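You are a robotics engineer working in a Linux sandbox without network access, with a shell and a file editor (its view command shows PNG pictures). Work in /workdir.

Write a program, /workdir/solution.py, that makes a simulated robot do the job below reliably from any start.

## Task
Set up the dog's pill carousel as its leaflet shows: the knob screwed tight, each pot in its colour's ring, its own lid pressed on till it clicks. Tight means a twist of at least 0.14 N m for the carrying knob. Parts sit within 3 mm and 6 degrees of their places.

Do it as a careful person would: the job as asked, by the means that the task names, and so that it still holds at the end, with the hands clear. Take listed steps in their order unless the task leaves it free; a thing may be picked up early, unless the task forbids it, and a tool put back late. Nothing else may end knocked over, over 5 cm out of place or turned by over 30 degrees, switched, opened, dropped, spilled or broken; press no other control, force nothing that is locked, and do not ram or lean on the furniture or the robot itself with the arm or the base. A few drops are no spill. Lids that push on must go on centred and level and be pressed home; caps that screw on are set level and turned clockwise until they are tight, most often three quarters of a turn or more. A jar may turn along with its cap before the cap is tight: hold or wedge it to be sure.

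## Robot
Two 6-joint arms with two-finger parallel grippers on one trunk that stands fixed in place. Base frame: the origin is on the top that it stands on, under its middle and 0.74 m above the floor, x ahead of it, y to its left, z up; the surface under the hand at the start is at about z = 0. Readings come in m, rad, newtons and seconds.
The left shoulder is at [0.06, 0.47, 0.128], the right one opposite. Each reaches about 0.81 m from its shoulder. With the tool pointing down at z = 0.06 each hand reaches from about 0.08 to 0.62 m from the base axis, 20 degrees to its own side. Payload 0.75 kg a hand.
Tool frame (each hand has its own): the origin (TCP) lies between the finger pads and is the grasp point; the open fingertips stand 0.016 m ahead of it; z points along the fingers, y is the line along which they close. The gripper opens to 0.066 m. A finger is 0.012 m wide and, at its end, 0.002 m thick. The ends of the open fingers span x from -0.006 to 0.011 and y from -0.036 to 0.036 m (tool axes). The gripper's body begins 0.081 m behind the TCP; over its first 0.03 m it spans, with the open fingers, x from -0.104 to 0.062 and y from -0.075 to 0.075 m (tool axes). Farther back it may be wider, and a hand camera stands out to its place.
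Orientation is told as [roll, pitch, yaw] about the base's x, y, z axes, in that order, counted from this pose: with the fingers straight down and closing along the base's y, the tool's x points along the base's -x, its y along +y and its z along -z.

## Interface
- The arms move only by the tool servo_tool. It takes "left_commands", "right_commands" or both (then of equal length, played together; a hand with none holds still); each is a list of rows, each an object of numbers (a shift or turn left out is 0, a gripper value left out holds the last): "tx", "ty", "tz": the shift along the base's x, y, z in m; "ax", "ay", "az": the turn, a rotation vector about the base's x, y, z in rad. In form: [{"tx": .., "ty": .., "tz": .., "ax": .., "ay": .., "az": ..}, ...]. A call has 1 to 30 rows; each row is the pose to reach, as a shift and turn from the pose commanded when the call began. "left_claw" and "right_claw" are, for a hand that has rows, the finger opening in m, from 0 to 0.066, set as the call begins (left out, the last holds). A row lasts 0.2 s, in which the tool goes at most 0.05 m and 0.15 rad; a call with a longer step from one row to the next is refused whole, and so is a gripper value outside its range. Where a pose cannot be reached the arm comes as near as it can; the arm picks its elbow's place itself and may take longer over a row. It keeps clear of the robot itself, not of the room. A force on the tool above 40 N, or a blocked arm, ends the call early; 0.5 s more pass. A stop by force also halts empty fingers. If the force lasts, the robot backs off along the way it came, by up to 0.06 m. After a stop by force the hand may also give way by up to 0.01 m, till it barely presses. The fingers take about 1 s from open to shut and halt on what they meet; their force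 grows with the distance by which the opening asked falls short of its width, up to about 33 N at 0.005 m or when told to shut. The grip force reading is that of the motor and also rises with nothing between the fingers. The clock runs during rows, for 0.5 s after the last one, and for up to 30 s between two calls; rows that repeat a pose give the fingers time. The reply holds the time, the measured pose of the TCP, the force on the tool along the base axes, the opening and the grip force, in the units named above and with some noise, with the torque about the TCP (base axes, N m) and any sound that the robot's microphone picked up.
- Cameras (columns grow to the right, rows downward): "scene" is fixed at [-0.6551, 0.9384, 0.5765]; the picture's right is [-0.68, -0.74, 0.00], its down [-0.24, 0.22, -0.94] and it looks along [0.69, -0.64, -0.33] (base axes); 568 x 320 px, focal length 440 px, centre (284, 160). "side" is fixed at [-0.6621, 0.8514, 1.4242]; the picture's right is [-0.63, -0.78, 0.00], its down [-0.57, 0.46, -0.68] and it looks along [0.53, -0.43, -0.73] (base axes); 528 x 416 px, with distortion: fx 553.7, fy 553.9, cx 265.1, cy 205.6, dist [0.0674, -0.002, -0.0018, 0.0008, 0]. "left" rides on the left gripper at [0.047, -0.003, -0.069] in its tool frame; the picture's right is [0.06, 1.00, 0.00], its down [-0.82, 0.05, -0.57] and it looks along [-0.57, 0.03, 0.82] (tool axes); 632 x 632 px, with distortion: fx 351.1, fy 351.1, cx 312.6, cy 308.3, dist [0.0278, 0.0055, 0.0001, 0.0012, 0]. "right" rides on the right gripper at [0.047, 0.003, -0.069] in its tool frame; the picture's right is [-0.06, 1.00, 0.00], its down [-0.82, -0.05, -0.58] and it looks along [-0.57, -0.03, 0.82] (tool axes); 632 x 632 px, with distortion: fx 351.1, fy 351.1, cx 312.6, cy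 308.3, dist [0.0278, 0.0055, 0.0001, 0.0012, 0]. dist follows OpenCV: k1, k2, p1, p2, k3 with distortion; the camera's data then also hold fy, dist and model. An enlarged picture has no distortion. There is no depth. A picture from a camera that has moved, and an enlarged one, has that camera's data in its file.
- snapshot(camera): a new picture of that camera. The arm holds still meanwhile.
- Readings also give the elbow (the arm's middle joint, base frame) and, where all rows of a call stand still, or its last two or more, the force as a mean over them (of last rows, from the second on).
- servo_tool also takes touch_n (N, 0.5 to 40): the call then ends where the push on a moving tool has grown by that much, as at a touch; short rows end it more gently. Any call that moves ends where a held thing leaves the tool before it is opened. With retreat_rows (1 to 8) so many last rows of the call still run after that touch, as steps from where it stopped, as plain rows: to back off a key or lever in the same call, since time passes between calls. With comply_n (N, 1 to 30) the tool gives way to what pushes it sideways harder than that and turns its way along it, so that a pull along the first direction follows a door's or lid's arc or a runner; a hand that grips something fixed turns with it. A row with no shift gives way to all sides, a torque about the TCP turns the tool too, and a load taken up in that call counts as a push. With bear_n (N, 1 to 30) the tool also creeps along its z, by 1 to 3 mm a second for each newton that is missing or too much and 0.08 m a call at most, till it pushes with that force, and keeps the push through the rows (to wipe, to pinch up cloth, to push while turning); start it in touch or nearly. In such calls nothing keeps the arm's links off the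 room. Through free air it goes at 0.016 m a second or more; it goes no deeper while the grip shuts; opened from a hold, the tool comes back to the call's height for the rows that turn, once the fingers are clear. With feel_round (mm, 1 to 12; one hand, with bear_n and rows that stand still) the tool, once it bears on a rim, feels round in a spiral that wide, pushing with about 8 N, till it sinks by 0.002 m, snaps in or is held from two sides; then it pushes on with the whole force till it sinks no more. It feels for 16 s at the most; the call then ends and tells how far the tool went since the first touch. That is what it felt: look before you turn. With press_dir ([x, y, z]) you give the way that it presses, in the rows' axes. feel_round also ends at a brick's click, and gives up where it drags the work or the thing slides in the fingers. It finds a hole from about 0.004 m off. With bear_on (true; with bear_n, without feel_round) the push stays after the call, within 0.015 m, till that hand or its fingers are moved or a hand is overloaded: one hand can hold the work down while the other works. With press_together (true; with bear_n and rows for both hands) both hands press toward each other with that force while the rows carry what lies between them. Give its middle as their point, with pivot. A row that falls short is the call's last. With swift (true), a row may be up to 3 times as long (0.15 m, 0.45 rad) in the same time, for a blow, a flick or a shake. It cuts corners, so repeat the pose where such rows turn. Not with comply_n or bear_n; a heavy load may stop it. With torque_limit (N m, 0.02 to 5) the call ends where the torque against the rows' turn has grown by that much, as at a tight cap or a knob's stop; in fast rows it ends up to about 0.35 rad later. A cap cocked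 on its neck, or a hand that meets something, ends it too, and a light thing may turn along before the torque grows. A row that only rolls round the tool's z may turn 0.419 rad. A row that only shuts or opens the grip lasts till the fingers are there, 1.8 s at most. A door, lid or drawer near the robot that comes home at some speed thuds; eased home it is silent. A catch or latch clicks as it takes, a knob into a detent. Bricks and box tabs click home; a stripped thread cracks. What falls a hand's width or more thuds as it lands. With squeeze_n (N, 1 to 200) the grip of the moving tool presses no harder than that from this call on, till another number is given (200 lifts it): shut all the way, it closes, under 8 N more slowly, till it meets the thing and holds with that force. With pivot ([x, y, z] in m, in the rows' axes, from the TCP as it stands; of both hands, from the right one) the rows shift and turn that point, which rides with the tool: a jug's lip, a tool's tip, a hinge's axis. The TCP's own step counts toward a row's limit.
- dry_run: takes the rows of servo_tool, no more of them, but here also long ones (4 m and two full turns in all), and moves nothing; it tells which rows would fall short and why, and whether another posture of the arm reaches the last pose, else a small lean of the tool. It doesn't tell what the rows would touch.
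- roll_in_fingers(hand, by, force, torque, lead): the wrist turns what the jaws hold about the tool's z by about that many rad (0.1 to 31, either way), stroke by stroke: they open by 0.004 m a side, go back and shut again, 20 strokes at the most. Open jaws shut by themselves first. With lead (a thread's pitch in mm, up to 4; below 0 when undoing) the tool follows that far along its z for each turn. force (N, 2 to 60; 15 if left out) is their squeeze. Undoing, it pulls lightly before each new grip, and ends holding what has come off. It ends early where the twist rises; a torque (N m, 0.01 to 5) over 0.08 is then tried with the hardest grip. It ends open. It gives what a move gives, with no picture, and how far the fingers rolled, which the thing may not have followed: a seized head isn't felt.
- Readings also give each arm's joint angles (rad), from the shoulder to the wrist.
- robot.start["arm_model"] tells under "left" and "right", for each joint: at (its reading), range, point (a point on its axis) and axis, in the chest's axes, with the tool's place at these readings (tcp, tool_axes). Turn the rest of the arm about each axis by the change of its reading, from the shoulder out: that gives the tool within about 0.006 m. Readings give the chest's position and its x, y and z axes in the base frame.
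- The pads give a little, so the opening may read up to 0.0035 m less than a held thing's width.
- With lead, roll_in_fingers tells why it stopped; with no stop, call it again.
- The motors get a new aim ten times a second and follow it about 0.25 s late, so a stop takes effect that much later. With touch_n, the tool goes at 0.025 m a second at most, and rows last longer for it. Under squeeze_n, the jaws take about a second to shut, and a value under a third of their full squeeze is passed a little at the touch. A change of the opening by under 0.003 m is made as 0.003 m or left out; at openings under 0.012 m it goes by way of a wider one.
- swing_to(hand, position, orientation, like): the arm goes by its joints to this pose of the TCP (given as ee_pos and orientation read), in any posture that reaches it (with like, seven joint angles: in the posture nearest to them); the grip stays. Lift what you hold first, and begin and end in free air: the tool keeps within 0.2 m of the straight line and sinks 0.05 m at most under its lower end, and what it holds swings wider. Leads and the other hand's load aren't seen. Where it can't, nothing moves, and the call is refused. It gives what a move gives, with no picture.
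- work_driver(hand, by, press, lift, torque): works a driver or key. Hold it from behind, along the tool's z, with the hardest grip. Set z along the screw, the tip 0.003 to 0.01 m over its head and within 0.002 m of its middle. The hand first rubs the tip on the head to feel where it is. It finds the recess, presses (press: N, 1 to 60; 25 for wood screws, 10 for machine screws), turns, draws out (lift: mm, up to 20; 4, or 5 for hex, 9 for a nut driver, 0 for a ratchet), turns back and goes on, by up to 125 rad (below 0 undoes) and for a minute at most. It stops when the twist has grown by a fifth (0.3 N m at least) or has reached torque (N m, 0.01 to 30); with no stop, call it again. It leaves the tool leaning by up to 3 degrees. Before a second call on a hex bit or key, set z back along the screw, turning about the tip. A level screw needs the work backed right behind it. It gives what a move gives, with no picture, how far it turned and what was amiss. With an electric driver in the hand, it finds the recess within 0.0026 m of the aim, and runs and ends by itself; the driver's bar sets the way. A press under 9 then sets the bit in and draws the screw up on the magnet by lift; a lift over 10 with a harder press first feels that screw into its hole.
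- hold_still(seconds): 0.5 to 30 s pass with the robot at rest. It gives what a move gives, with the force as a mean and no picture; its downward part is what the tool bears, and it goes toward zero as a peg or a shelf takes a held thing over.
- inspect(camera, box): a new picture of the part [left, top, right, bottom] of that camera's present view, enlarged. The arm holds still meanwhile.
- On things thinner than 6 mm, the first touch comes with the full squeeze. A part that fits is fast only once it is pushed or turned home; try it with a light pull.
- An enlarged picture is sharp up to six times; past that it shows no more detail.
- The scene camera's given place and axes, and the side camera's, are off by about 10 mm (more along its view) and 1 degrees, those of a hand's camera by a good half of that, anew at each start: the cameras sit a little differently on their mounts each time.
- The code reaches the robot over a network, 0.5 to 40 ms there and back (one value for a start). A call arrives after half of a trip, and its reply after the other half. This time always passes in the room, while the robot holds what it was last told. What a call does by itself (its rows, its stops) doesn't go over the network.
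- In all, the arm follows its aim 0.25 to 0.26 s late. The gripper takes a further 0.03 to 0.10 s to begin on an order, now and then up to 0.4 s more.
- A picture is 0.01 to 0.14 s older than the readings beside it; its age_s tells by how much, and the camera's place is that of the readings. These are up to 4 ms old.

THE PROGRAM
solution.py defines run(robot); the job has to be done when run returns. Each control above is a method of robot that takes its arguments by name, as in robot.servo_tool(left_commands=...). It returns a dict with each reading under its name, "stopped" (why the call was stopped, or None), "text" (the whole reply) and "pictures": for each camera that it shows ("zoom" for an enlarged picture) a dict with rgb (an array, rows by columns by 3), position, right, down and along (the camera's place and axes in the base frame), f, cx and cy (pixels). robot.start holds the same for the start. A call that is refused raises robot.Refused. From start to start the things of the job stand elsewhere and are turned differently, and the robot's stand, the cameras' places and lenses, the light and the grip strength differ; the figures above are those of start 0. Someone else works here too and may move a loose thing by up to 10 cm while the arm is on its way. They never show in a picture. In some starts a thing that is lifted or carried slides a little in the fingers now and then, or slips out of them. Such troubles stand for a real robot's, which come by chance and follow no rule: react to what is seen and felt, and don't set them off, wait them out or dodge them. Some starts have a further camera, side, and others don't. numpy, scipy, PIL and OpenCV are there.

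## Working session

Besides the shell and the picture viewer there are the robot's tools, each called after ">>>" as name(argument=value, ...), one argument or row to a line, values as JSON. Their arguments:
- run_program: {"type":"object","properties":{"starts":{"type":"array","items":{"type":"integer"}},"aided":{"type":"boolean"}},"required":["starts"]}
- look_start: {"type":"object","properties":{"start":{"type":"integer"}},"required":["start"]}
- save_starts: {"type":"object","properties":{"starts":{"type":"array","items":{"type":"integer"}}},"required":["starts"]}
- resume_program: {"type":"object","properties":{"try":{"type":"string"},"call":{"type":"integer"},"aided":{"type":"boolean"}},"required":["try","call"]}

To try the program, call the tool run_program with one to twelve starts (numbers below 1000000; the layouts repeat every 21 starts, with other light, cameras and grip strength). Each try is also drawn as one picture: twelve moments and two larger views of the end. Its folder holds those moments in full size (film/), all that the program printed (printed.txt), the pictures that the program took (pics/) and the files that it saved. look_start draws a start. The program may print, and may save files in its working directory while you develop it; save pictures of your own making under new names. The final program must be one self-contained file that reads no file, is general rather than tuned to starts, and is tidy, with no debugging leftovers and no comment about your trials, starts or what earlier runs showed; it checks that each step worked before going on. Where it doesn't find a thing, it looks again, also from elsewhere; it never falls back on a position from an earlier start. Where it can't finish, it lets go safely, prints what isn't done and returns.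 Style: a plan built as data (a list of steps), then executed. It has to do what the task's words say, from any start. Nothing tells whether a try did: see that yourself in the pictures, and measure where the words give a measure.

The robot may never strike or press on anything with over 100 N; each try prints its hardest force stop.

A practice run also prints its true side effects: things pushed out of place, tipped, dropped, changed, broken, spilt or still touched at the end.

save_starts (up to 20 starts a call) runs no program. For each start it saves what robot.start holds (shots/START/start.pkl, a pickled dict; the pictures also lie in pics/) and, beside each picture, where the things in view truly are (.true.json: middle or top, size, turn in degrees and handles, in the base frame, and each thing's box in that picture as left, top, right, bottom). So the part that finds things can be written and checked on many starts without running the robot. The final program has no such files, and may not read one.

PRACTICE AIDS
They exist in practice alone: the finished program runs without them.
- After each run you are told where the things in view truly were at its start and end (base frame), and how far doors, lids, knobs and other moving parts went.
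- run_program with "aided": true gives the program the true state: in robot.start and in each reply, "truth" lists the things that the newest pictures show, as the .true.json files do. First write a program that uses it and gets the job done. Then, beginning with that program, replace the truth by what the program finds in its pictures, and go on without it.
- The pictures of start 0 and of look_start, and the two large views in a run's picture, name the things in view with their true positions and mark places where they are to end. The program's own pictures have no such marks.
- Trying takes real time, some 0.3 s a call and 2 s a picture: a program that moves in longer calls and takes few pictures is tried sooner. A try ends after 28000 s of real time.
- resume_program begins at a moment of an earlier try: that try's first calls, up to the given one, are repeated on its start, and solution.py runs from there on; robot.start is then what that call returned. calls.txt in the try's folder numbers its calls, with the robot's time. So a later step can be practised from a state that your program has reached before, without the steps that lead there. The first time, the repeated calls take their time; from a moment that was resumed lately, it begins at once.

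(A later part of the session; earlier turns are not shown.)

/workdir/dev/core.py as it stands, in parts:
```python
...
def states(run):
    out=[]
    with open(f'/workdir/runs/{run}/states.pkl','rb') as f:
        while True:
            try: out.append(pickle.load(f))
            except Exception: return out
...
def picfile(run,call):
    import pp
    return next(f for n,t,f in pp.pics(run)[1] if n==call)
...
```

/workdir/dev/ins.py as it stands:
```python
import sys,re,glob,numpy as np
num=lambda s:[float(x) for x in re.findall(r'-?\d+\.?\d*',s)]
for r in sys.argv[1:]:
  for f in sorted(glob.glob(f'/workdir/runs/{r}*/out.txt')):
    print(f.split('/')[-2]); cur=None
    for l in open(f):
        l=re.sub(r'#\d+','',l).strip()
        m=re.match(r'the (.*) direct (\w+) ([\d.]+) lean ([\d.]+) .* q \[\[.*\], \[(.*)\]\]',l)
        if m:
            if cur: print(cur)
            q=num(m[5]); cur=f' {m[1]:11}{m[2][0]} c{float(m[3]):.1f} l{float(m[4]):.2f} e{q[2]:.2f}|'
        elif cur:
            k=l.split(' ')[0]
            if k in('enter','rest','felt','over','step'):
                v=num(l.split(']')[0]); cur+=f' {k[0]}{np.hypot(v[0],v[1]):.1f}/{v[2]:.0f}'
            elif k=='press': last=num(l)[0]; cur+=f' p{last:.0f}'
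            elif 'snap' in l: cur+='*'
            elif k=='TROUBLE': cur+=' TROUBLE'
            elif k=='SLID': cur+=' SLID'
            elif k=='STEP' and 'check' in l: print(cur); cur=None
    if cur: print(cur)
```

>>> run_program(
  starts=[62,45,50,55,58,51,60,44,52,46,53,57],
)

```text
start 62: the program ran to its end; ended at 1529 s after 952 calls; force stops 0; side effects: none; picture: runs/030_start62/film.png
truly, at the start (base frame, m): pill carousel base middle [0.43, -0.061, 0.016], turned -78.0 degrees; day pot middle [0.31, 0.183, 0.017], turned -85.0 degrees; day pot middle [0.268, 0.369, 0.017], turned -38.0 degrees; day pot middle [0.184, 0.175, 0.017], turned -36.0 degrees; day pot middle [0.468, 0.217, 0.017], turned 9.0 degrees; day pot middle [0.247, 0.085, 0.017], turned 81.0 degrees; day pot middle [0.401, 0.257, 0.017], turned 119.0 degrees; day pot middle [0.516, 0.122, 0.017], turned -54.0 degrees; day lid middle [0.318, -0.332, 0.006], turned -144.0 degrees; day lid middle [0.382, -0.248, 0.006], turned 80.0 degrees; day lid middle [0.166, -0.315, 0.006], turned 18.0 degrees; day lid middle [0.206, -0.444, 0.006], turned 180.0 degrees; day lid middle [0.246, -0.137, 0.006], turned -3.0 degrees; day lid middle [0.303, -0.251, 0.006], turned -121.0 degrees; day lid middle [0.475, -0.234, 0.006], turned -84.0 degrees; carrying knob middle [0.354, -0.494, 0.017], turned -40.0 degrees
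truly, at the end (base frame, m): pill carousel base middle [0.425, -0.067, 0.016], turned -83.0 degrees; day pot middle [0.485, -0.06, 0.037], turned -27.0 degrees; day pot middle [0.469, -0.109, 0.037], turned -49.0 degrees; day pot middle [0.419, -0.128, 0.037], turned -39.0 degrees; day pot middle [0.374, -0.1, 0.037], turned -61.0 degrees; day pot middle [0.367, -0.048, 0.037], turned 0.0 degrees; day pot middle [0.457, -0.015, 0.037], turned -107.0 degrees; day lid middle [0.485, -0.06, 0.051], turned -5.0 degrees; day lid middle [0.469, -0.109, 0.051], turned 158.0 degrees; day lid middle [0.419, -0.128, 0.051], turned 166.0 degrees; day lid middle [0.374, -0.1, 0.051], turned 176.0 degrees; day lid middle [0.367, -0.048, 0.051], turned -55.0 degrees; day lid middle [0.404, -0.01, 0.051], turned 85.0 degrees; day lid middle [0.457, -0.015, 0.051], turned 48.0 degrees; carrying knob middle [0.425, -0.067, 0.06], turned -72.0 degrees
seat the red pot: the red pot does not get over its place
press the purple lid on: the purple lid does not get over its place
press the pink lid on: the pink lid does not get over its place
The pill carousel is set up.

start 45: the program ran to its end; ended at 1281 s after 731 calls; force stops 0; side effects: none; picture: runs/030_start45/film.png
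truly, at the start (base frame, m): pill carousel base middle [0.328, -0.071, 0.016], turned -88.0 degrees; day pot middle [0.125, 0.041, 0.017], turned 62.0 degrees; day pot middle [0.495, 0.204, 0.017], turned 25.0 degrees; day pot middle [0.354, 0.329, 0.017], turned -11.0 degrees; day pot middle [0.398, 0.212, 0.017], turned -47.0 degrees; day pot middle [0.224, 0.247, 0.017], turned 96.0 degrees; day pot middle [0.34, 0.124, 0.017], turned -87.0 degrees; day pot middle [0.423, 0.099, 0.017], turned -19.0 degrees; day lid middle [0.278, -0.304, 0.006], turned -177.0 degrees; day lid middle [0.488, -0.096, 0.006], turned 76.0 degrees; day lid middle [0.484, -0.32, 0.006], turned 155.0 degrees; day lid middle [0.464, -0.428, 0.006], turned 33.0 degrees; day lid middle [0.082, -0.286, 0.006], turned 142.0 degrees; day lid middle [0.136, -0.141, 0.006], turned -112.0 degrees; day lid middle [0.405, -0.283, 0.006], turned -51.0 degrees; carrying knob middle [0.216, -0.526, 0.017], turned 129.0 degrees
truly, at the end (base frame, m): pill carousel base middle [0.328, -0.071, 0.016], turned -89.0 degrees; day pot middle [0.389, -0.07, 0.037], turned 151.0 degrees; day pot middle [0.367, -0.118, 0.037], turned 7.0 degrees; day pot middle [0.316, -0.131, 0.037], turned -81.0 degrees; day pot middle [0.274, -0.099, 0.037], turned -115.0 degrees; day pot middle [0.273, -0.047, 0.037], turned 127.0 degrees; day pot middle [0.313, -0.012, 0.037], turned -125.0 degrees; day pot middle [0.365, -0.023, 0.037], turned -67.0 degrees; day lid middle [0.389, -0.07, 0.051], turned -58.0 degrees; day lid middle [0.367, -0.118, 0.051], turned 103.0 degrees; day lid middle [0.316, -0.131, 0.051], turned -135.0 degrees; day lid middle [0.274, -0.099, 0.051], turned 24.0 degrees; day lid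 middle [0.273, -0.047, 0.051], turned 21.0 degrees; day lid middle [0.313, -0.012, 0.051], turned 70.0 degrees; day lid middle [0.365, -0.023, 0.051], turned 131.0 degrees; carrying knob middle [0.328, -0.071, 0.06], turned -83.0 degrees
The pill carousel is set up.

start 50: the program ran to its end; ended at 1295 s after 748 calls; force stops 0; side effects: none; picture: runs/030_start50/film.png
truly, at the start (base frame, m): pill carousel base middle [0.225, -0.07, 0.016], turned -90.0 degrees; day pot middle [0.246, 0.268, 0.017], turned 138.0 degrees; day pot middle [0.146, 0.201, 0.017], turned 9.0 degrees; day pot middle [0.37, 0.183, 0.017], turned 137.0 degrees; day pot middle [0.1, 0.096, 0.017], turned -103.0 degrees; day pot middle [0.199, 0.107, 0.017], turned -123.0 degrees; day pot middle [0.333, 0.092, 0.017], turned 142.0 degrees; day pot middle [0.03, 0.203, 0.017], turned 75.0 degrees; day lid middle [0.291, -0.224, 0.006], turned 136.0 degrees; day lid middle [0.399, -0.351, 0.006], turned 27.0 degrees; day lid middle [-0.023, -0.228, 0.006], turned -38.0 degrees; day lid middle [0.167, -0.271, 0.006], turned -174.0 degrees; day lid middle [0.268, -0.36, 0.006], turned 5.0 degrees; day lid middle [0.344, -0.451, 0.006], turned -96.0 degrees; day lid middle [-0.011, -0.31, 0.006], turned 134.0 degrees; carrying knob middle [0.232, -0.437, 0.017], turned 7.0 degrees
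truly, at the end (base frame, m): pill carousel base middle [0.223, -0.072, 0.016], turned -94.0 degrees; day pot middle [0.284, -0.077, 0.037], turned 168.0 degrees; day pot middle [0.258, -0.122, 0.037], turned 4.0 degrees; day pot middle [0.205, -0.13, 0.037], turned 112.0 degrees; day pot middle [0.167, -0.094, 0.037], turned -76.0 degrees; day pot middle [0.17, -0.042, 0.037], turned -105.0 degrees; day pot middle [0.214, -0.012, 0.037], turned 117.0 degrees; day pot middle [0.265, -0.027, 0.037], turned 22.0 degrees; day lid middle [0.284, -0.077, 0.051], turned -118.0 degrees; day lid middle [0.258, -0.122, 0.051], turned 120.0 degrees; day lid middle [0.205, -0.13, 0.051], turned -101.0 degrees; day lid middle [0.167, -0.094, 0.051], turned 122.0 degrees; day lid middle [0.17, -0.042, 0.051], turned -26.0 degrees; day lid middle [0.214, -0.012, 0.051], turned -150.0 degrees; day lid middle [0.265, -0.027, 0.051], turned -179.0 degrees; carrying knob middle [0.223, -0.072, 0.06], turned 180.0 degrees
screw the knob tight: the knob is not where it was
screw the knob tight: the knob is not to be seen
The pill carousel is set up.

start 55: the program ran to its end; ended at 1421 s after 932 calls; force stops 0; side effects: none; picture: runs/030_start55/film.png
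truly, at the start (base frame, m): pill carousel base middle [0.2, -0.12, 0.016], turned -91.0 degrees; day pot middle [0.352, 0.049, 0.017], turned -21.0 degrees; day pot middle [0.326, 0.134, 0.017], turned 154.0 degrees; day pot middle [0.154, 0.112, 0.017], turned -23.0 degrees; day pot middle [0.24, 0.171, 0.017], turned 50.0 degrees; day pot middle [0.21, 0.045, 0.017], turned 82.0 degrees; day pot middle [0.019, 0.153, 0.017], turned -47.0 degrees; day pot middle [0.384, -0.107, 0.017], turned -155.0 degrees; day lid middle [0.385, -0.281, 0.006], turned 114.0 degrees; day lid middle [0.129, -0.584, 0.006], turned -61.0 degrees; day lid middle [0.244, -0.343, 0.006], turned -171.0 degrees; day lid middle [0.305, -0.487, 0.006], turned 66.0 degrees; day lid middle [0.401, -0.405, 0.006], turned 179.0 degrees; day lid middle [0.309, -0.401, 0.006], turned 82.0 degrees; day lid middle [0.163, -0.358, 0.006], turned -88.0 degrees; carrying knob middle [0.214, -0.444, 0.017], turned -114.0 degrees
truly, at the end (base frame, m): pill carousel base middle [0.201, -0.121, 0.016], turned -91.0 degrees; day pot middle [0.262, -0.123, 0.037], turned 80.0 degrees; day pot middle [0.238, -0.17, 0.037], turned -169.0 degrees; day pot middle [0.185, -0.181, 0.037], turned -34.0 degrees; day pot middle [0.145, -0.146, 0.037], turned 37.0 degrees; day pot middle [0.146, -0.094, 0.037], turned -9.0 degrees; day pot middle [0.189, -0.062, 0.037], turned -69.0 degrees; day pot middle [0.24, -0.075, 0.037], turned -27.0 degrees; day lid middle [0.262, -0.123, 0.053], turned 121.0 degrees; day lid middle [0.238, -0.17, 0.051], turned 108.0 degrees; day lid middle [0.185, -0.181, 0.051], turned -153.0 degrees; day lid middle [0.145, -0.147, 0.053], turned 65.0 degrees; day lid middle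 [0.146, -0.094, 0.051], turned 178.0 degrees; day lid middle [0.189, -0.062, 0.051], turned -29.0 degrees; day lid middle [0.24, -0.075, 0.051], turned 70.0 degrees; carrying knob middle [0.201, -0.121, 0.06], turned -6.0 degrees
screw the knob tight: the right arm was stopped: stopped in row 4 (right hand): the held thing left the tool; the commanded pose is now the measured one
press the red lid on: the red lid is not home
press the red lid on: the red lid is not home
press the red lid on: the red lid is not home
press the red lid on: the red lid is not home
press the red lid on: the red lid is not home
press the green lid on: the green lid is not home
press the green lid on: the green lid is not home
press the green lid on: the green lid is not home
press the green lid on: the green lid is not home
press the green lid on: the green lid is not home
Not done: press the red lid on; press the green lid on; check the red pot and lid; check the green pot and lid

start 58: the program ran to its end; ended at 1328 s after 807 calls; force stops 0; side effects: none; picture: runs/030_start58/film.png
truly, at the start (base frame, m): pill carousel base middle [0.378, -0.073, 0.016], turned 102.0 degrees; day pot middle [0.482, 0.184, 0.017], turned 14.0 degrees; day pot middle [0.236, 0.181, 0.017], turned 73.0 degrees; day pot middle [0.302, 0.113, 0.017], turned -39.0 degrees; day pot middle [0.148, 0.1, 0.017], turned 122.0 degrees; day pot middle [0.382, 0.284, 0.017], turned 25.0 degrees; day pot middle [0.246, 0.308, 0.017], turned 152.0 degrees; day pot middle [0.385, 0.162, 0.017], turned 40.0 degrees; day lid middle [0.475, -0.347, 0.006], turned 73.0 degrees; day lid middle [0.338, -0.304, 0.006], turned -17.0 degrees; day lid middle [0.125, -0.106, 0.006], turned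 41.0 degrees; day lid middle [0.493, -0.416, 0.006], turned -162.0 degrees; day lid middle [0.125, -0.192, 0.006], turned -65.0 degrees; day lid middle [0.12, -0.297, 0.006], turned 134.0 degrees; day lid middle [0.366, -0.519, 0.006], turned -119.0 degrees; carrying knob middle [0.198, -0.398, 0.016], turned 94.0 degrees
truly, at the end (base frame, m): pill carousel base middle [0.378, -0.074, 0.016], turned 102.0 degrees; day pot middle [0.317, -0.086, 0.037], turned -75.0 degrees; day pot middle [0.33, -0.034, 0.037], turned 85.0 degrees; day pot middle [0.379, -0.012, 0.037], turned -49.0 degrees; day pot middle [0.426, -0.036, 0.037], turned 54.0 degrees; day pot middle [0.436, -0.089, 0.037], turned 37.0 degrees; day pot middle [0.403, -0.129, 0.037], turned 146.0 degrees; day pot middle [0.35, -0.128, 0.037], turned -27.0 degrees; day lid middle [0.317, -0.086, 0.051], turned 3.0 degrees; day lid middle [0.33, -0.034, 0.051], turned -106.0 degrees; day lid middle [0.379, -0.012, 0.051], turned -147.0 degrees; day lid middle [0.426, -0.036, 0.051], turned 21.0 degrees; day lid middle [0.436, -0.089, 0.051], turned 46.0 degrees; day lid middle [0.403, -0.129, 0.051], turned 15.0 degrees; day lid middle [0.35, -0.128, 0.051], turned -64.0 degrees; carrying knob middle [0.378, -0.074, 0.06], turned 156.0 degrees
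screw the knob tight: the knob is not to be seen
screw the knob tight: the knob is not to be seen
The pill carousel is set up.

start 51: the program ran to its end; ended at 1508 s after 937 calls; force stops 0; side effects: none; picture: runs/030_start51/film.png
truly, at the start (base frame, m): pill carousel base middle [0.363, 0.016, 0.016], turned -5.0 degrees; day pot middle [0.118, 0.216, 0.017], turned -159.0 degrees; day pot middle [0.227, -0.164, 0.017], turned -158.0 degrees; day pot middle [0.116, 0.29, 0.017], turned 122.0 degrees; day pot middle [0.489, 0.203, 0.017], turned -126.0 degrees; day pot middle [0.26, 0.188, 0.017], turned 81.0 degrees; day pot middle [0.329, 0.173, 0.017], turned -111.0 degrees; day pot middle [0.249, 0.421, 0.017], turned -166.0 degrees; day lid middle [0.4, -0.2, 0.006], turned 180.0 degrees; day lid middle [0.385, -0.358, 0.006], turned -106.0 degrees; day lid middle [0.298, -0.151, 0.006], turned -20.0 degrees; day lid middle [0.172, -0.265, 0.006], turned -60.0 degrees; day lid middle [0.24, -0.228, 0.006], turned -6.0 degrees; day lid middle [0.152, -0.072, 0.006], turned -51.0 degrees; day lid middle [0.321, -0.243, 0.006], turned 86.0 degrees; carrying knob middle [0.452, -0.295, 0.017], turned -80.0 degrees
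truly, at the end (base frame, m): pill carousel base middle [0.363, 0.016, 0.016], turned -5.0 degrees; day pot middle [0.368, 0.077, 0.037], turned 178.0 degrees; day pot middle [0.414, 0.05, 0.037], turned 158.0 degrees; day pot middle [0.421, -0.002, 0.037], turned -20.0 degrees; day pot middle [0.384, -0.04, 0.037], turned -60.0 degrees; day pot middle [0.331, -0.037, 0.037], turned -141.0 degrees; day pot middle [0.302, 0.008, 0.037], turned -55.0 degrees; day pot middle [0.318, 0.058, 0.037], turned 151.0 degrees; day lid middle [0.368, 0.077, 0.051], turned -174.0 degrees; day lid middle [0.414, 0.05, 0.051], turned -131.0 degrees; day lid middle [0.421, -0.002, 0.051], turned 35.0 degrees; day lid middle [0.384, -0.04, 0.051], turned -34.0 degrees; day lid middle [0.331, -0.037, 0.051], turned 31.0 degrees; day lid middle [0.302, 0.008, 0.053], turned -94.0 degrees; day lid middle [0.318, 0.058, 0.051], turned 141.0 degrees; carrying knob middle [0.363, 0.016, 0.06], turned -15.0 degrees
seat the yellow pot: the yellow pot sits askew
seat the green pot: the green pot is not where it was
press the purple lid on: the purple lid is not home
press the purple lid on: the purple lid is not home
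press the purple lid on: the purple lid is not home
press the purple lid on: the purple lid is not home
press the purple lid on: the purple lid is not home
Not done: press the purple lid on; check the purple pot and lid

start 60: the program ran to its end; ended at 1317 s after 788 calls; force stops 0; side effects: none; picture: runs/030_start60/film.png
truly, at the start (base frame, m): pill carousel base middle [0.443, -0.054, 0.016], turned 91.0 degrees; day pot middle [0.249, 0.136, 0.017], turned -116.0 degrees; day pot middle [0.2, -0.087, 0.017], turned 15.0 degrees; day pot middle [0.129, 0.019, 0.017], turned 69.0 degrees; day pot middle [0.354, 0.241, 0.017], turned 22.0 degrees; day pot middle [0.493, 0.154, 0.017], turned 161.0 degrees; day pot middle [0.212, 0.23, 0.017], turned 172.0 degrees; day pot middle [0.431, 0.101, 0.017], turned 168.0 degrees; day lid middle [0.146, -0.217, 0.006], turned -166.0 degrees; day lid middle [0.369, -0.355, 0.006], turned 140.0 degrees; day lid middle [0.451, -0.414, 0.006], turned 90.0 degrees; day lid middle [0.276, -0.033, 0.006], turned -66.0 degrees; day lid middle [0.497, -0.319, 0.006], turned -6.0 degrees; day lid middle [0.269, -0.286, 0.006], turned 83.0 degrees; day lid middle [0.262, -0.415, 0.006], turned -31.0 degrees; carrying knob middle [0.496, -0.235, 0.017], turned 149.0 degrees
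truly, at the end (base frame, m): pill carousel base middle [0.421, -0.078, 0.016], turned 91.0 degrees; day pot middle [0.36, -0.08, 0.037], turned 166.0 degrees; day pot middle [0.381, -0.032, 0.037], turned -83.0 degrees; day pot middle [0.433, -0.018, 0.037], turned -128.0 degrees; day pot middle [0.475, -0.051, 0.037], turned 93.0 degrees; day pot middle [0.477, -0.103, 0.037], turned -164.0 degrees; day pot middle [0.435, -0.138, 0.037], turned 153.0 degrees; day pot middle [0.384, -0.127, 0.037], turned 122.0 degrees; day lid middle [0.36, -0.08, 0.051], turned 107.0 degrees; day lid middle [0.381, -0.032, 0.051], turned 52.0 degrees; day lid middle [0.433, -0.018, 0.051], turned -38.0 degrees; day lid middle [0.475, -0.051, 0.051], turned -13.0 degrees; day lid middle [0.477, -0.103, 0.051], turned 136.0 degrees; day lid middle [0.435, -0.138, 0.051], turned 175.0 degrees; day lid middle [0.384, -0.127, 0.051], turned -19.0 degrees; carrying knob middle [0.421, -0.078, 0.06], turned -33.0 degrees
The pill carousel is set up.

start 44: the program ran to its end; ended at 1138 s after 684 calls; force stops 0; side effects: none; picture: runs/030_start44/film.png
truly, at the start (base frame, m): pill carousel base middle [0.318, -0.156, 0.016], turned 89.0 degrees; day pot middle [0.401, 0.061, 0.017], turned -178.0 degrees; day pot middle [0.243, 0.018, 0.017], turned 36.0 degrees; day pot middle [0.397, 0.125, 0.017], turned 102.0 degrees; day pot middle [0.332, 0.013, 0.017], turned -122.0 degrees; day pot middle [0.374, -0.326, 0.017], turned -153.0 degrees; day pot middle [0.166, 0.108, 0.017], turned 87.0 degrees; day pot middle [0.074, -0.109, 0.017], turned -78.0 degrees; day lid middle [0.273, -0.422, 0.006], turned 23.0 degrees; day lid middle [0.444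, -0.497, 0.006], turned 46.0 degrees; day lid middle [0.493, -0.125, 0.006], turned -162.0 degrees; day lid middle [0.439, -0.394, 0.006], turned -99.0 degrees; day lid middle [0.319, -0.548, 0.006], turned -25.0 degrees; day lid middle [0.051, -0.221, 0.006], turned 114.0 degrees; day lid middle [0.354, -0.393, 0.006], turned -5.0 degrees; carrying knob middle [0.203, -0.437, 0.017], turned -95.0 degrees
truly, at the end (base frame, m): pill carousel base middle [0.317, -0.156, 0.016], turned 87.0 degrees; day pot middle [0.255, -0.153, 0.037], turned 67.0 degrees; day pot middle [0.281, -0.107, 0.037], turned -67.0 degrees; day pot middle [0.334, -0.098, 0.037], turned -67.0 degrees; day pot middle [0.373, -0.133, 0.037], turned 35.0 degrees; day pot middle [0.37, -0.186, 0.037], turned -35.0 degrees; day pot middle [0.326, -0.216, 0.037], turned 94.0 degrees; day pot middle [0.276, -0.202, 0.037], turned -131.0 degrees; day lid middle [0.255, -0.153, 0.051], turned -11.0 degrees; day lid middle [0.281, -0.107, 0.051], turned -27.0 degrees; day lid middle [0.334, -0.098, 0.051], turned -5.0 degrees; day lid middle [0.373, -0.133, 0.051], turned 68.0 degrees; day lid middle [0.37, -0.186, 0.051], turned 122.0 degrees; day lid middle [0.326, -0.216, 0.051], turned 102.0 degrees; day lid middle [0.276, -0.202, 0.051], turned 12.0 degrees; carrying knob middle [0.317, -0.156, 0.06], turned -16.0 degrees
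The pill carousel is set up.

start 52: the program ran to its end; ended at 1141 s after 685 calls; force stops 0; side effects: none; picture: runs/030_start52/film.png
truly, at the start (base frame, m): pill carousel base middle [0.221, -0.055, 0.016], turned -104.0 degrees; day pot middle [0.09, 0.261, 0.017], turned 124.0 degrees; day pot middle [0.41, -0.025, 0.017], turned 94.0 degrees; day pot middle [0.437, 0.22, 0.017], turned -78.0 degrees; day pot middle [0.018, 0.126, 0.017], turned -9.0 degrees; day pot middle [0.407, -0.112, 0.017], turned 178.0 degrees; day pot middle [0.182, 0.17, 0.017], turned 103.0 degrees; day pot middle [0.253, 0.251, 0.017], turned -176.0 degrees; day lid middle [0.028, -0.318, 0.006], turned -161.0 degrees; day lid middle [0.312, -0.495, 0.006], turned 180.0 degrees; day lid middle [0.242, -0.273, 0.006], turned 93.0 degrees; day lid middle [0.02, -0.16, 0.006], turned 96.0 degrees; day lid middle [0.363, -0.256, 0.006], turned 145.0 degrees; day lid middle [0.14, -0.252, 0.006], turned -54.0 degrees; day lid middle [0.17, -0.349, 0.006], turned -167.0 degrees; carrying knob middle [0.443, -0.348, 0.017], turned -137.0 degrees
truly, at the end (base frame, m): pill carousel base middle [0.219, -0.054, 0.016], turned -105.0 degrees; day pot middle [0.279, -0.07, 0.037], turned -172.0 degrees; day pot middle [0.243, -0.111, 0.037], turned 28.0 degrees; day pot middle [0.19, -0.108, 0.037], turned 164.0 degrees; day pot middle [0.16, -0.065, 0.037], turned 55.0 degrees; day pot middle [0.174, -0.014, 0.037], turned 12.0 degrees; day pot middle [0.222, 0.007, 0.037], turned 89.0 degrees; day pot middle [0.269, -0.019, 0.037], turned 79.0 degrees; day lid middle [0.279, -0.07, 0.051], turned -127.0 degrees; day lid middle [0.243, -0.111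, 0.051], turned -86.0 degrees; day lid middle [0.19, -0.108, 0.051], turned 77.0 degrees; day lid middle [0.16, -0.065, 0.051], turned 11.0 degrees; day lid middle [0.174, -0.014, 0.051], turned 80.0 degrees; day lid middle [0.222, 0.007, 0.051], turned 171.0 degrees; day lid middle [0.269, -0.019, 0.051], turned -32.0 degrees; carrying knob middle [0.219, -0.054, 0.06], turned 62.0 degrees
The pill carousel is set up.

start 46: the program ran to its end; ended at 355 s after 132 calls; force stops 0; side effects: none; picture: runs/030_start46/film.png
truly, at the start (base frame, m): pill carousel base middle [0.338, -0.072, 0.016], turned 93.0 degrees; day pot middle [0.521, -0.022, 0.017], turned 12.0 degrees; day pot middle [0.515, 0.271, 0.017], turned -101.0 degrees; day pot middle [0.596, 0.155, 0.017], turned 89.0 degrees; day pot middle [0.181, 0.169, 0.017], turned -141.0 degrees; day pot middle [0.157, 0.279, 0.017], turned -1.0 degrees; day pot middle [0.098, 0.002, 0.017], turned -143.0 degrees; day pot middle [0.302, 0.15, 0.017], turned -176.0 degrees; day lid middle [0.524, -0.133, 0.006], turned 51.0 degrees; day lid middle [0.046, -0.132, 0.006], turned 37.0 degrees; day lid middle [0.434, -0.296, 0.006], turned 141.0 degrees; day lid middle [0.424, -0.402, 0.006], turned 111.0 degrees; day lid middle [0.19, -0.275, 0.006], turned 0.0 degrees; day lid middle [0.278, -0.424, 0.006], turned 18.0 degrees; day lid middle [0.126, -0.083, 0.006], turned -109.0 degrees; carrying knob middle [0.311, -0.283, 0.017], turned 56.0 degrees
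truly, at the end (base frame, m): pill carousel base middle [0.338, -0.072, 0.016], turned 93.0 degrees; day pot middle [0.521, -0.022, 0.017], turned 12.0 degrees; day pot middle [0.515, 0.271, 0.017], turned -101.0 degrees; day pot middle [0.596, 0.155, 0.017], turned 89.0 degrees; day pot middle [0.181, 0.169, 0.017], turned -141.0 degrees; day pot middle [0.157, 0.279, 0.017], turned -1.0 degrees; day pot middle [0.098, 0.002, 0.017], turned -143.0 degrees; day pot middle [0.302, 0.15, 0.017], turned -176.0 degrees; day lid middle [0.524, -0.133, 0.006], turned 51.0 degrees; day lid middle [0.046, -0.132, 0.006], turned 37.0 degrees; day lid middle [0.434, -0.296, 0.006], turned 141.0 degrees; day lid middle [0.424, -0.402, 0.006], turned 111.0 degrees; day lid middle [0.19, -0.275, 0.006], turned 0.0 degrees; day lid middle [0.278, -0.424, 0.006], turned 18.0 degrees; day lid middle [0.126, -0.083, 0.006], turned -109.0 degrees; carrying knob middle [0.311, -0.283, 0.017], turned 56.0 degrees
calibrate the arms: the left arm has no clear way
calibrate the arms: the left arm has no clear way
calibrate the arms: the left arm has no clear way
calibrate the arms: the left arm has no clear way
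calibrate the arms: the left arm has no clear way
take the hands clear: the left arm has no clear way
take the hands clear: the left arm has no clear way
take the hands clear: the left arm has no clear way
take the hands clear: the left arm has no clear way
take the hands clear: the left arm has no clear way
Not done: calibrate the arms; survey the table; have the base within reach; screw the knob tight; seat the red pot; seat the orange pot; seat the yellow pot; seat the green pot; seat the blue pot; seat the purple pot; seat the pink pot; press the red lid on; press the orange lid on; press the yellow lid on; press the green lid on; press the blue lid on; press the purple lid on; press the pink lid on; check the red pot and lid; check the orange pot and lid; check the yellow pot and lid; check the green pot and lid; check the blue pot and lid; check the purple pot and lid; check the pink pot and lid; take the hands clear

start 53: the program ran to its end; ended at 1135 s after 665 calls; force stops 0; side effects: none; picture: runs/030_start53/film.png
truly, at the start (base frame, m): pill carousel base middle [0.221, -0.077, 0.016], turned 50.0 degrees; day pot middle [0.119, 0.178, 0.017], turned -135.0 degrees; day pot middle [0.499, -0.016, 0.017], turned -128.0 degrees; day pot middle [0.208, 0.263, 0.017], turned 25.0 degrees; day pot middle [0.536, 0.156, 0.017], turned 84.0 degrees; day pot middle [0.283, 0.215, 0.017], turned 132.0 degrees; day pot middle [0.365, 0.193, 0.017], turned 57.0 degrees; day pot middle [0.429, 0.126, 0.017], turned -111.0 degrees; day lid middle [0.406, -0.384, 0.006], turned -134.0 degrees; day lid middle [0.484, -0.157, 0.006], turned -36.0 degrees; day lid middle [0.341, -0.482, 0.006], turned -83.0 degrees; day lid middle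 [0.366, -0.295, 0.006], turned 179.0 degrees; day lid middle [0.05, -0.299, 0.006], turned -103.0 degrees; day lid middle [0.43, -0.293, 0.006], turned 1.0 degrees; day lid middle [0.183, -0.283, 0.006], turned -41.0 degrees; carrying knob middle [0.452, -0.535, 0.017], turned -50.0 degrees
truly, at the end (base frame, m): pill carousel base middle [0.221, -0.078, 0.016], turned 50.0 degrees; day pot middle [0.174, -0.038, 0.037], turned -113.0 degrees; day pot middle [0.222, -0.017, 0.037], turned 103.0 degrees; day pot middle [0.27, -0.041, 0.037], turned -36.0 degrees; day pot middle [0.281, -0.093, 0.037], turned 86.0 degrees; day pot middle [0.247, -0.133, 0.037], turned 111.0 degrees; day pot middle [0.194, -0.132, 0.037], turned -3.0 degrees; day pot middle [0.162, -0.09, 0.037], turned -69.0 degrees; day lid middle [0.174, -0.038, 0.051], turned 156.0 degrees; day lid middle [0.222, -0.017, 0.051], turned 114.0 degrees; day lid middle [0.27, -0.041, 0.051], turned 106.0 degrees; day lid middle [0.281, -0.093, 0.051], turned -72.0 degrees; day lid middle [0.247, -0.133, 0.051], turned -92.0 degrees; day lid middle [0.194, -0.132, 0.051], turned 61.0 degrees; day lid middle [0.162, -0.09, 0.051], turned -111.0 degrees; carrying knob middle [0.221, -0.078, 0.06], turned -50.0 degrees
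The pill carousel is set up.

start 57: the program ran to its end; ended at 1361 s after 815 calls; force stops 0; side effects: none; picture: runs/030_start57/film.png
truly, at the start (base frame, m): pill carousel base middle [0.341, -0.046, 0.016], turned -90.0 degrees; day pot middle [0.353, 0.119, 0.017], turned -139.0 degrees; day pot middle [0.53, 0.186, 0.017], turned -72.0 degrees; day pot middle [0.249, 0.191, 0.017], turned 157.0 degrees; day pot middle [0.506, 0.077, 0.017], turned -163.0 degrees; day pot middle [0.162, -0.138, 0.017], turned -100.0 degrees; day pot middle [0.442, 0.189, 0.017], turned 19.0 degrees; day pot middle [0.317, 0.234, 0.017], turned -110.0 degrees; day lid middle [0.346, -0.335, 0.006], turned -14.0 degrees; day lid middle [0.326, -0.265, 0.006], turned -80.0 degrees; day lid middle [0.212, -0.433, 0.006], turned -79.0 degrees; day lid middle [0.169, -0.234, 0.006], turned -125.0 degrees; day lid middle [0.515, -0.285, 0.006], turned 80.0 degrees; day lid middle [0.112, -0.309, 0.006], turned 31.0 degrees; day lid middle [0.473, -0.48, 0.006], turned 135.0 degrees; carrying knob middle [0.415, -0.213, 0.017], turned 148.0 degrees
truly, at the end (base frame, m): pill carousel base middle [0.339, -0.045, 0.016], turned -90.0 degrees; day pot middle [0.4, -0.045, 0.037], turned -89.0 degrees; day pot middle [0.377, -0.092, 0.037], turned -122.0 degrees; day pot middle [0.326, -0.104, 0.037], turned 117.0 degrees; day pot middle [0.285, -0.071, 0.037], turned 128.0 degrees; day pot middle [0.284, -0.019, 0.037], turned 169.0 degrees; day pot middle [0.325, 0.015, 0.037], turned -33.0 degrees; day pot middle [0.377, 0.002, 0.037], turned 150.0 degrees; day lid middle [0.4, -0.045, 0.051], turned 86.0 degrees; day lid middle [0.377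, -0.092, 0.051], turned -20.0 degrees; day lid middle [0.326, -0.104, 0.051], turned -49.0 degrees; day lid middle [0.285, -0.071, 0.051], turned 166.0 degrees; day lid middle [0.284, -0.019, 0.051], turned -80.0 degrees; day lid middle [0.325, 0.015, 0.051], turned 51.0 degrees; day lid middle [0.377, 0.002, 0.051], turned -15.0 degrees; carrying knob middle [0.339, -0.045, 0.06], turned -60.0 degrees
seat the green pot: the green pot does not get over its place
press the purple lid on: the purple lid has moved
The pill carousel is set up.
```

```bash
cd /workdir/dev; python ins.py 030_start55 030_start51 030_start62| cut -c1-200; cut -c1-220 ../runs/030_start46/out.txt | head -50
```

```text
030_start55
 knob       r c0.0 l0.00 e1.63| SLID o1.5/25 o0.2/15 e0.7/8 r0.7/8
 blue pot   r c0.8 l0.00 e1.67| o0.5/24 o0.7/15 e0.2/6 r0.4/0
 purple pot l c0.8 l0.00 e0.76| o0.4/26 o0.6/15 e0.4/5 r0.5/0
 pink pot   r c0.9 l0.00 e1.46| o0.1/24 o0.3/15 e1.4/7 r1.1/0
 red pot    r c0.8 l0.00 e1.59| o1.2/26 o0.3/15 e1.3/8 r1.2/-0
 orange pot r c0.8 l0.00 e1.81| o0.8/25 o0.6/15 e0.5/6 r1.0/1
 yellow pot r c1.6 l0.16 e2.06| o0.5/24 o0.3/15 e0.5/6 r0.9/-0
 green pot  r c0.8 l0.00 e1.87| o1.2/25 o0.5/15 e0.5/6 r0.7/0
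 blue lid   r c0.5 l0.00 e1.65| o0.5/21 o0.3/12 e0.9/3 r0.8/2* p12
 purple lid r c1.0 l0.00 e1.47| o0.6/22 o0.3/13 e0.4/4 r0.3/1 p12* p16
 pink lid   r c1.3 l0.16 e1.56| o0.9/21 o1.0/10 e0.4/3 r0.6/2 p12 p16* p20
 red lid    r c0.7 l0.00 e1.58| SLID o1.6/23 o0.4/12 e0.7/2 r0.7/2 p12 p16 p20 p24* p10 p16 p22 p27 p32 p36 TROUBLE p10 p16 p22 p27 p32 p36 TROUBLE p10 p16 p22 p27 p32 p36 TROUBLE p10 p16 p22 p27 p32 
 orange lid r c2.9 l0.24 e1.66| o0.5/22 o0.4/12 e0.5/3 r0.4/2 p12* p16
 yellow lid r c0.5 l0.00 e1.92| o1.4/22 o0.3/12 e0.4/3 r0.6/2 p12 p16* p20
 green lid  r c1.9 l0.00 e1.86| o0.8/21 o0.4/11 e1.2/3 r0.6/1 p12 p16 p20 p24* p10 p16 p22 p27 p32 p36 TROUBLE p10 p16 p22 p27 p32 p36 TROUBLE p10 p16 p22 p27 p32 p36 TROUBLE p10 p16 p22 p27 p32 p36 T
030_start51
 knob       l c0.1 l0.00 e0.72| o0.4/26 o0.3/15 e0.2/8 r0.0/8
 purple pot l c0.8 l0.00 e1.00| o0.9/22 o0.4/15 e0.6/6 r0.6/0
 pink pot   l c0.8 l0.00 e1.21| o1.4/25 o0.5/14 e0.8/7 r0.3/-0
 red pot    l c0.8 l0.00 e1.15| o2.3/26 o1.0/17 e1.9/11 r0.3/0
 orange pot l c0.8 l0.00 e0.82| o0.6/26 o0.1/15 e0.8/7 r0.4/0
 yellow pot l c1.7 l0.16 e0.72| o0.5/22 o1.1/18 e0.7/6 r3.6/2 TROUBLE
 yellow pot r c4.1 l0.40 e0.80| SLID o1.9/21 o1.6/14 e0.7/9 r1.8/-1
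 green pot  r c1.0 l0.00 e0.84| TROUBLE
 green pot  r c0.8 l0.00 e0.85| o0.4/23 o1.2/12 e2.5/10 r1.7/10 o0.2/15 e1.7/10 r0.8/-0
 blue pot   l c1.5 l0.08 e0.69| o0.2/23 o0.5/15 e0.7/10 r0.5/10 f1.9/-0 r1.4/-1
 purple lid r c0.5 l0.00 e0.84| o0.2/22 o0.4/12 e0.1/3 r1.0/1 p12 p16 p20 p24* p10 p16 p22 p27 p32 p36 TROUBLE p10 p16 p22 p27 p32 p36 TROUBLE p10 p16 p22 p27 p32 p36 TROUBLE p10 p16 p22 p27 p32 p36 T
 pink lid   l c0.5 l0.00 e1.19| o1.1/22 o2.3/11 e1.7/7 r0.7/2 p12* p16
 red lid    l c0.6 l0.00 e1.13| o1.3/20 o0.2/12 e0.2/3 r0.9/1 p12* p16
 orange lid l c0.6 l0.00 e0.81| o1.3/22 o0.9/11 e0.6/5 r0.2/2 p12 p16 p20 p24 p10 p16 p22* p27
 yellow lid r c2.1 l0.24 e0.62| o0.4/23 o0.1/12 e0.3/5 r2.4/1 p12 p16* p20
 green lid  r c0.4 l0.00 e0.83| o1.1/22 o0.4/12 e1.1/3 r0.4/0 p12 p16 p20* p24
 blue lid   r c1.9 l0.00 e1.02| o1.0/21 o0.5/12 e0.3/4 r0.4/1 p12 p16* p20
030_start62
 knob       r c0.4 l0.00 e0.61| o0.3/21 o0.7/15 e0.6/8 r0.5/8
 blue pot   r c1.6 l0.16 e1.04| o1.7/22 o0.2/15 e0.1/8 r0.8/0
 purple pot l c1.6 l0.16 e0.72| o1.0/25 o1.6/11 e0.4/9 r0.3/-0
 pink pot   l c2.8 l0.48 e0.74| o1.6/22 o1.6/13 e0.3/6 r0.7/-0
 red pot    r c1.9 l0.16 e0.66| SLID o1.3/26 SLID o0.8/15 e1.9/8 r2.0/2 o2.2/20 TROUBLE
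 red pot    r c2.3 l0.16 e0.51| o1.9/23 o0.5/15 e1.4/8 r2.3/0
 orange pot r c0.8 l0.00 e0.77| o1.0/24 o0.7/17 e1.1/11 r2.3/1
 yellow pot r c0.8 l0.00 e1.11| o0.2/25 o0.5/16 e0.4/11 r1.3/1
 green pot  r c0.8 l0.00 e1.18| o1.1/26 o0.6/16 e0.7/10 r0.8/1
 blue lid   r c0.4 l0.00 e0.94| o0.1/22 o0.5/12 e0.2/3 r1.1/2* p12
 purple lid r c1.2 l0.16 e0.77| o0.7/19 o1.1/17 TROUBLE
 purple lid r c2.0 l0.08 e0.66| o0.8/21 o0.2/8 e0.6/7 r5.1/8 o0.2/12 e0.4/2 r0.4/2 p12 p16 p20* p24
 pink lid   r c2.0 l0.16 e0.51| o1.9/25 o0.3/12 e1.2/4 r6.3/3 SLID o0.6/17 TROUBLE
 pink lid   r c2.9 l0.16 e0.46| o0.5/18 o0.6/16 e0.2/7 r4.1/5 SLID o1.4/12 e1.3/9 r3.6/-0 p12 p16 p20 p24 p10 p16* p22
 red lid    r c2.1 l0.16 e0.45| SLID o1.6/22 o0.8/9 e0.6/2 r1.5/2 p12 p16* p20
 orange lid r c0.6 l0.00 e0.74| o2.1/20 o0.8/13 e1.3/4 r2.5/2 p12 p16* p20
 yellow lid r c0.8 l0.00 e1.10| o1.3/23 o0.5/12 e0.6/4 r1.3/2 p12 p16 p20* p24
 green lid  r c2.9 l0.24 e0.94| o1.4/20 o0.1/12 e0.9/5 r0.6/1 p12 p16 p20* p24
STEP calibrate the arms 0
  anchor False None [ 0.3 -1.4  1.7  0.  -0.4  0.3]
  anchor False None [ 1.6  0.1 -0.5 -1.7  1.5  1. ]
  #4calib left 0.78 0.12 [ 0.3089 -0.0827] [-1.1   0.8   0.53 -0.05  1.88 -1.09]
  #7calib left 0.84 0.22 [ 0.3181 -0.0777] [-1.21  0.33  1.72  0.38  0.32  2.62]
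  #11calib left 0.85 0.28 [ 0.3189 -0.0788] [-0.99  0.52  1.61 -0.89  0.38 -2.  ]
  #13calib left 0.82 0.34 [ 0.3198 -0.0795] [-1.51  0.25  1.64  0.54  0.89 -1.08]
  #16calib left 0.86 1.15 [ 0.32   -0.0774] [-1.16  1.09  0.33  0.09  1.54  2.68]
  #18calib left 0.78 1.41 [ 0.3199 -0.0783] [-0.67  0.36  1.49 -0.6   1.07  1.32]
  #20calib left 0.74 1.36 [ 0.3198 -0.0783] [-1.56  0.52  1.17  0.78  1.23  1.73]
  #23calib left 0.87 1.28 [ 0.3198 -0.0783] [-1.07  0.77  0.98 -0.15  1.02 -2.76]
  #25calib left 0.8 1.53 [ 0.3207 -0.0807] [-0.78  1.25  0.28 -0.79  1.66 -1.52]
  route 86 -0.3353 [0.045 0.086] [[-0.78, 1.25, 0.28, -0.79, 1.66, -1.52], [0.0, -0.16, 1.7, 0.0, 1.6, 0.0]]
TROUBLE calibrate the arms the left arm has no clear way 71.4 
STEP calibrate the arms 25
  anchor False None [  0.5   0.8 -16.9   2.9   9.9  -5.5]
  anchor False None [-6.5 -6.2  5.9  2.   0.4 -4.4]
  #29calib left 0.81 0.14 [ 0.3217 -0.086 ] [-0.78  1.24  0.19 -0.79  1.74 -1.59]
  #32calib left 0.84 0.23 [ 0.3207 -0.082 ] [-1.37  0.47  1.51  0.83  0.67  1.88]
  bias [ 0.001  0.02  -0.036 -0.002  0.021  0.007]
  #34calib left 0.89 1.14 [ 0.3198 -0.0801] [-1.16  1.08  0.35  0.09  1.52  2.69]
  #37calib left 0.82 1.45 [ 0.3171 -0.0771] [-1.49  0.65  0.87  0.36  1.47 -1.15]
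  #39calib left 0.79 1.8 [ 0.32   -0.0786] [-0.91  0.59  1.15 -0.32  1.13  0.93]
  #42calib left 0.87 2.13 [ 0.3199 -0.0787] [-1.07  0.77  0.97 -0.15  1.03 -2.76]
  #45calib left 0.89 3.25 [ 0.3101 -0.083 ] [-1.5   0.99  0.79  0.81  1.36  1.49]
  #47calib left 0.85 3.0 [ 0.3202 -0.0783] [-1.51  0.25  1.63  0.56  0.91 -1.11]
  #49calib left 0.85 3.06 [ 0.3198 -0.0784] [-1.11  1.06  0.4  -0.05  1.49 -2.86]
  route 86 -0.1777 [0.067 0.086] [[-1.11, 1.06, 0.4, -0.05, 1.49, -2.86], [0.0, -0.16, 1.7, 0.0, 1.6, 0.0]]
TROUBLE calibrate the arms the left arm has no clear way 143.0 
STEP calibrate the arms 49
  anchor False None [  0.5   4.7 -15.7  -1.2  15.7  -1. ]
  anchor False None [ 5.2  1.8 -6.8 -0.   1.   3.2]
  #53calib left 0.91 0.15 [ 0.3203 -0.0871] [-1.11  1.11  0.18 -0.06  1.66 -2.83]
  #56calib left 0.85 0.21 [ 0.32   -0.0792] [-1.38  0.47  1.51  0.84  0.68  1.86]
  #58calib left 0.89 0.24 [ 0.3194 -0.0792] [-1.16  1.08  0.35  0.09  1.53  2.69]
  #61calib left 0.81 0.27 [ 0.3193 -0.0791] [-1.63  0.55  1.22  0.6   1.25 -1.44]
  #63calib left 0.79 0.38 [ 0.3194 -0.0788] [-0.91  0.61  1.13 -0.31  1.15  0.92]
  #66calib left 0.85 0.44 [ 0.3196 -0.0787] [-0.88  0.89  0.85 -0.59  1.24 -1.77]
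  #69calib left 0.9 0.56 [ 0.3196 -0.0788] [-1.48  0.99  0.78  0.81  1.36  1.48]
  #72calib left 0.85 0.7 [ 0.3195 -0.0788] [-1.65  1.    0.45  0.6   1.72 -1.56]
  #74calib left 0.75 0.69 [ 0.3195 -0.0788] [-1.27  0.62  0.78  0.11  1.56 -0.56]
  route 86 -0.096 [0.183 0.086] [[-1.27, 0.62, 0.78, 0.11, 1.56, -0.56], [0.0, -0.16, 1.7, 0.0, 1.6, 0.0]]
TROUBLE calibrate the arms the left arm has no clear way 208.6 
STEP calibrate the arms 74
  anchor False None [-0.  -3.   3.8  1.5 -3.3 -0.3]
  anchor False None [-4.1 -4.   5.3  0.   1.7 -2. ]
  #77calib left 0.73 0.14 [ 0.3098 -0.0799] [-1.27  0.62  0.79  0.11  1.55 -0.53]
  #80calib left 0.87 0.21 [ 0.3196 -0.0782] [-1.19  0.57  1.42  0.15  0.57  2.87]
  #82calib left 0.87 0.35 [ 0.3201 -0.0779] [-1.16  1.07  0.38  0.09  1.51  2.69]
  #85calib left 0.79 1.33 [ 0.3205 -0.0802] [-0.77  1.28  0.25 -0.79  1.68 -1.53]
```

```bash
cd /workdir/dev; cat > t.py <<'EOF'
from core import *
S=states('030_start46'); s=[x for x in S if x[0]==25][-1][2]
print(s['backdrop'].round(2)); 
im=cv2.imread('/workdir/runs/030_start46/pics/'+sorted(os.listdir('/workdir/runs/030_start46/pics'))[1]) 
fs=[picfile('030_start46',c) for c in (4,7,20,25)]
ims=[cv2.resize(cv2.imread(f),(400,400)) for f in fs]+[cv2.resize(cv2.cvtColor(s['bare']*255,cv2.COLOR_GRAY2BGR)[::-1],(200,400))]
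cv2.imwrite('t.png',np.hstack(ims))
EOF
python t.py
```

```text
[0.41 0.41 0.41 0.41 0.41 0.41 0.41 0.41 0.41 0.41 0.41 0.41 0.41 0.41 0.41 0.41 0.41 0.41 0.41 0.41 0.41 0.41 0.41 0.41 0.41 0.41 0.41 0.41 0.41 0.41 0.41 0.41 0.41 0.41 0.41 0.41 0.41 0.41 0.41
 0.41 0.41 0.47 0.48 0.51 0.55 0.55 0.55 0.56 0.56 0.57 0.58 0.59 0.6  0.61 0.62 0.61 0.59 0.58 0.57 0.56 0.56 0.55 0.55 0.55 0.55 0.55 0.55 0.55 0.56 0.56 0.57 0.6  0.6  0.6  0.6  0.6  0.6  0.6
 0.6  0.6  0.6  0.6  0.59 0.59 0.59 0.59 0.59 0.6  0.6  0.6  0.6  0.6  0.6  0.6  0.6  0.6  0.6  0.6  0.6  0.61 0.61 0.64 0.73 0.78 0.85 0.86 0.86 0.89 0.   0.89 0.86 0.86 0.42 0.41 0.41 0.41 0.41
 0.41 0.41 0.41 0.41 0.41 0.41 0.41 0.41 0.41 0.41 0.41 0.41 0.41 0.41 0.41 0.41 0.41 0.41 0.41 0.41 0.41 0.41 0.41 0.41 0.41 0.41 0.41 0.41 0.41 0.41 0.41 0.41 0.41 0.41 0.41 0.41 0.41 0.41 0.41
 0.41 0.41 0.41 0.41 0.41 0.41 0.41 0.41 0.41 0.41 0.41 0.41 0.41 0.41 0.41 0.41 0.41 0.41 0.41 0.41 0.41 0.41 0.41 0.41]
```

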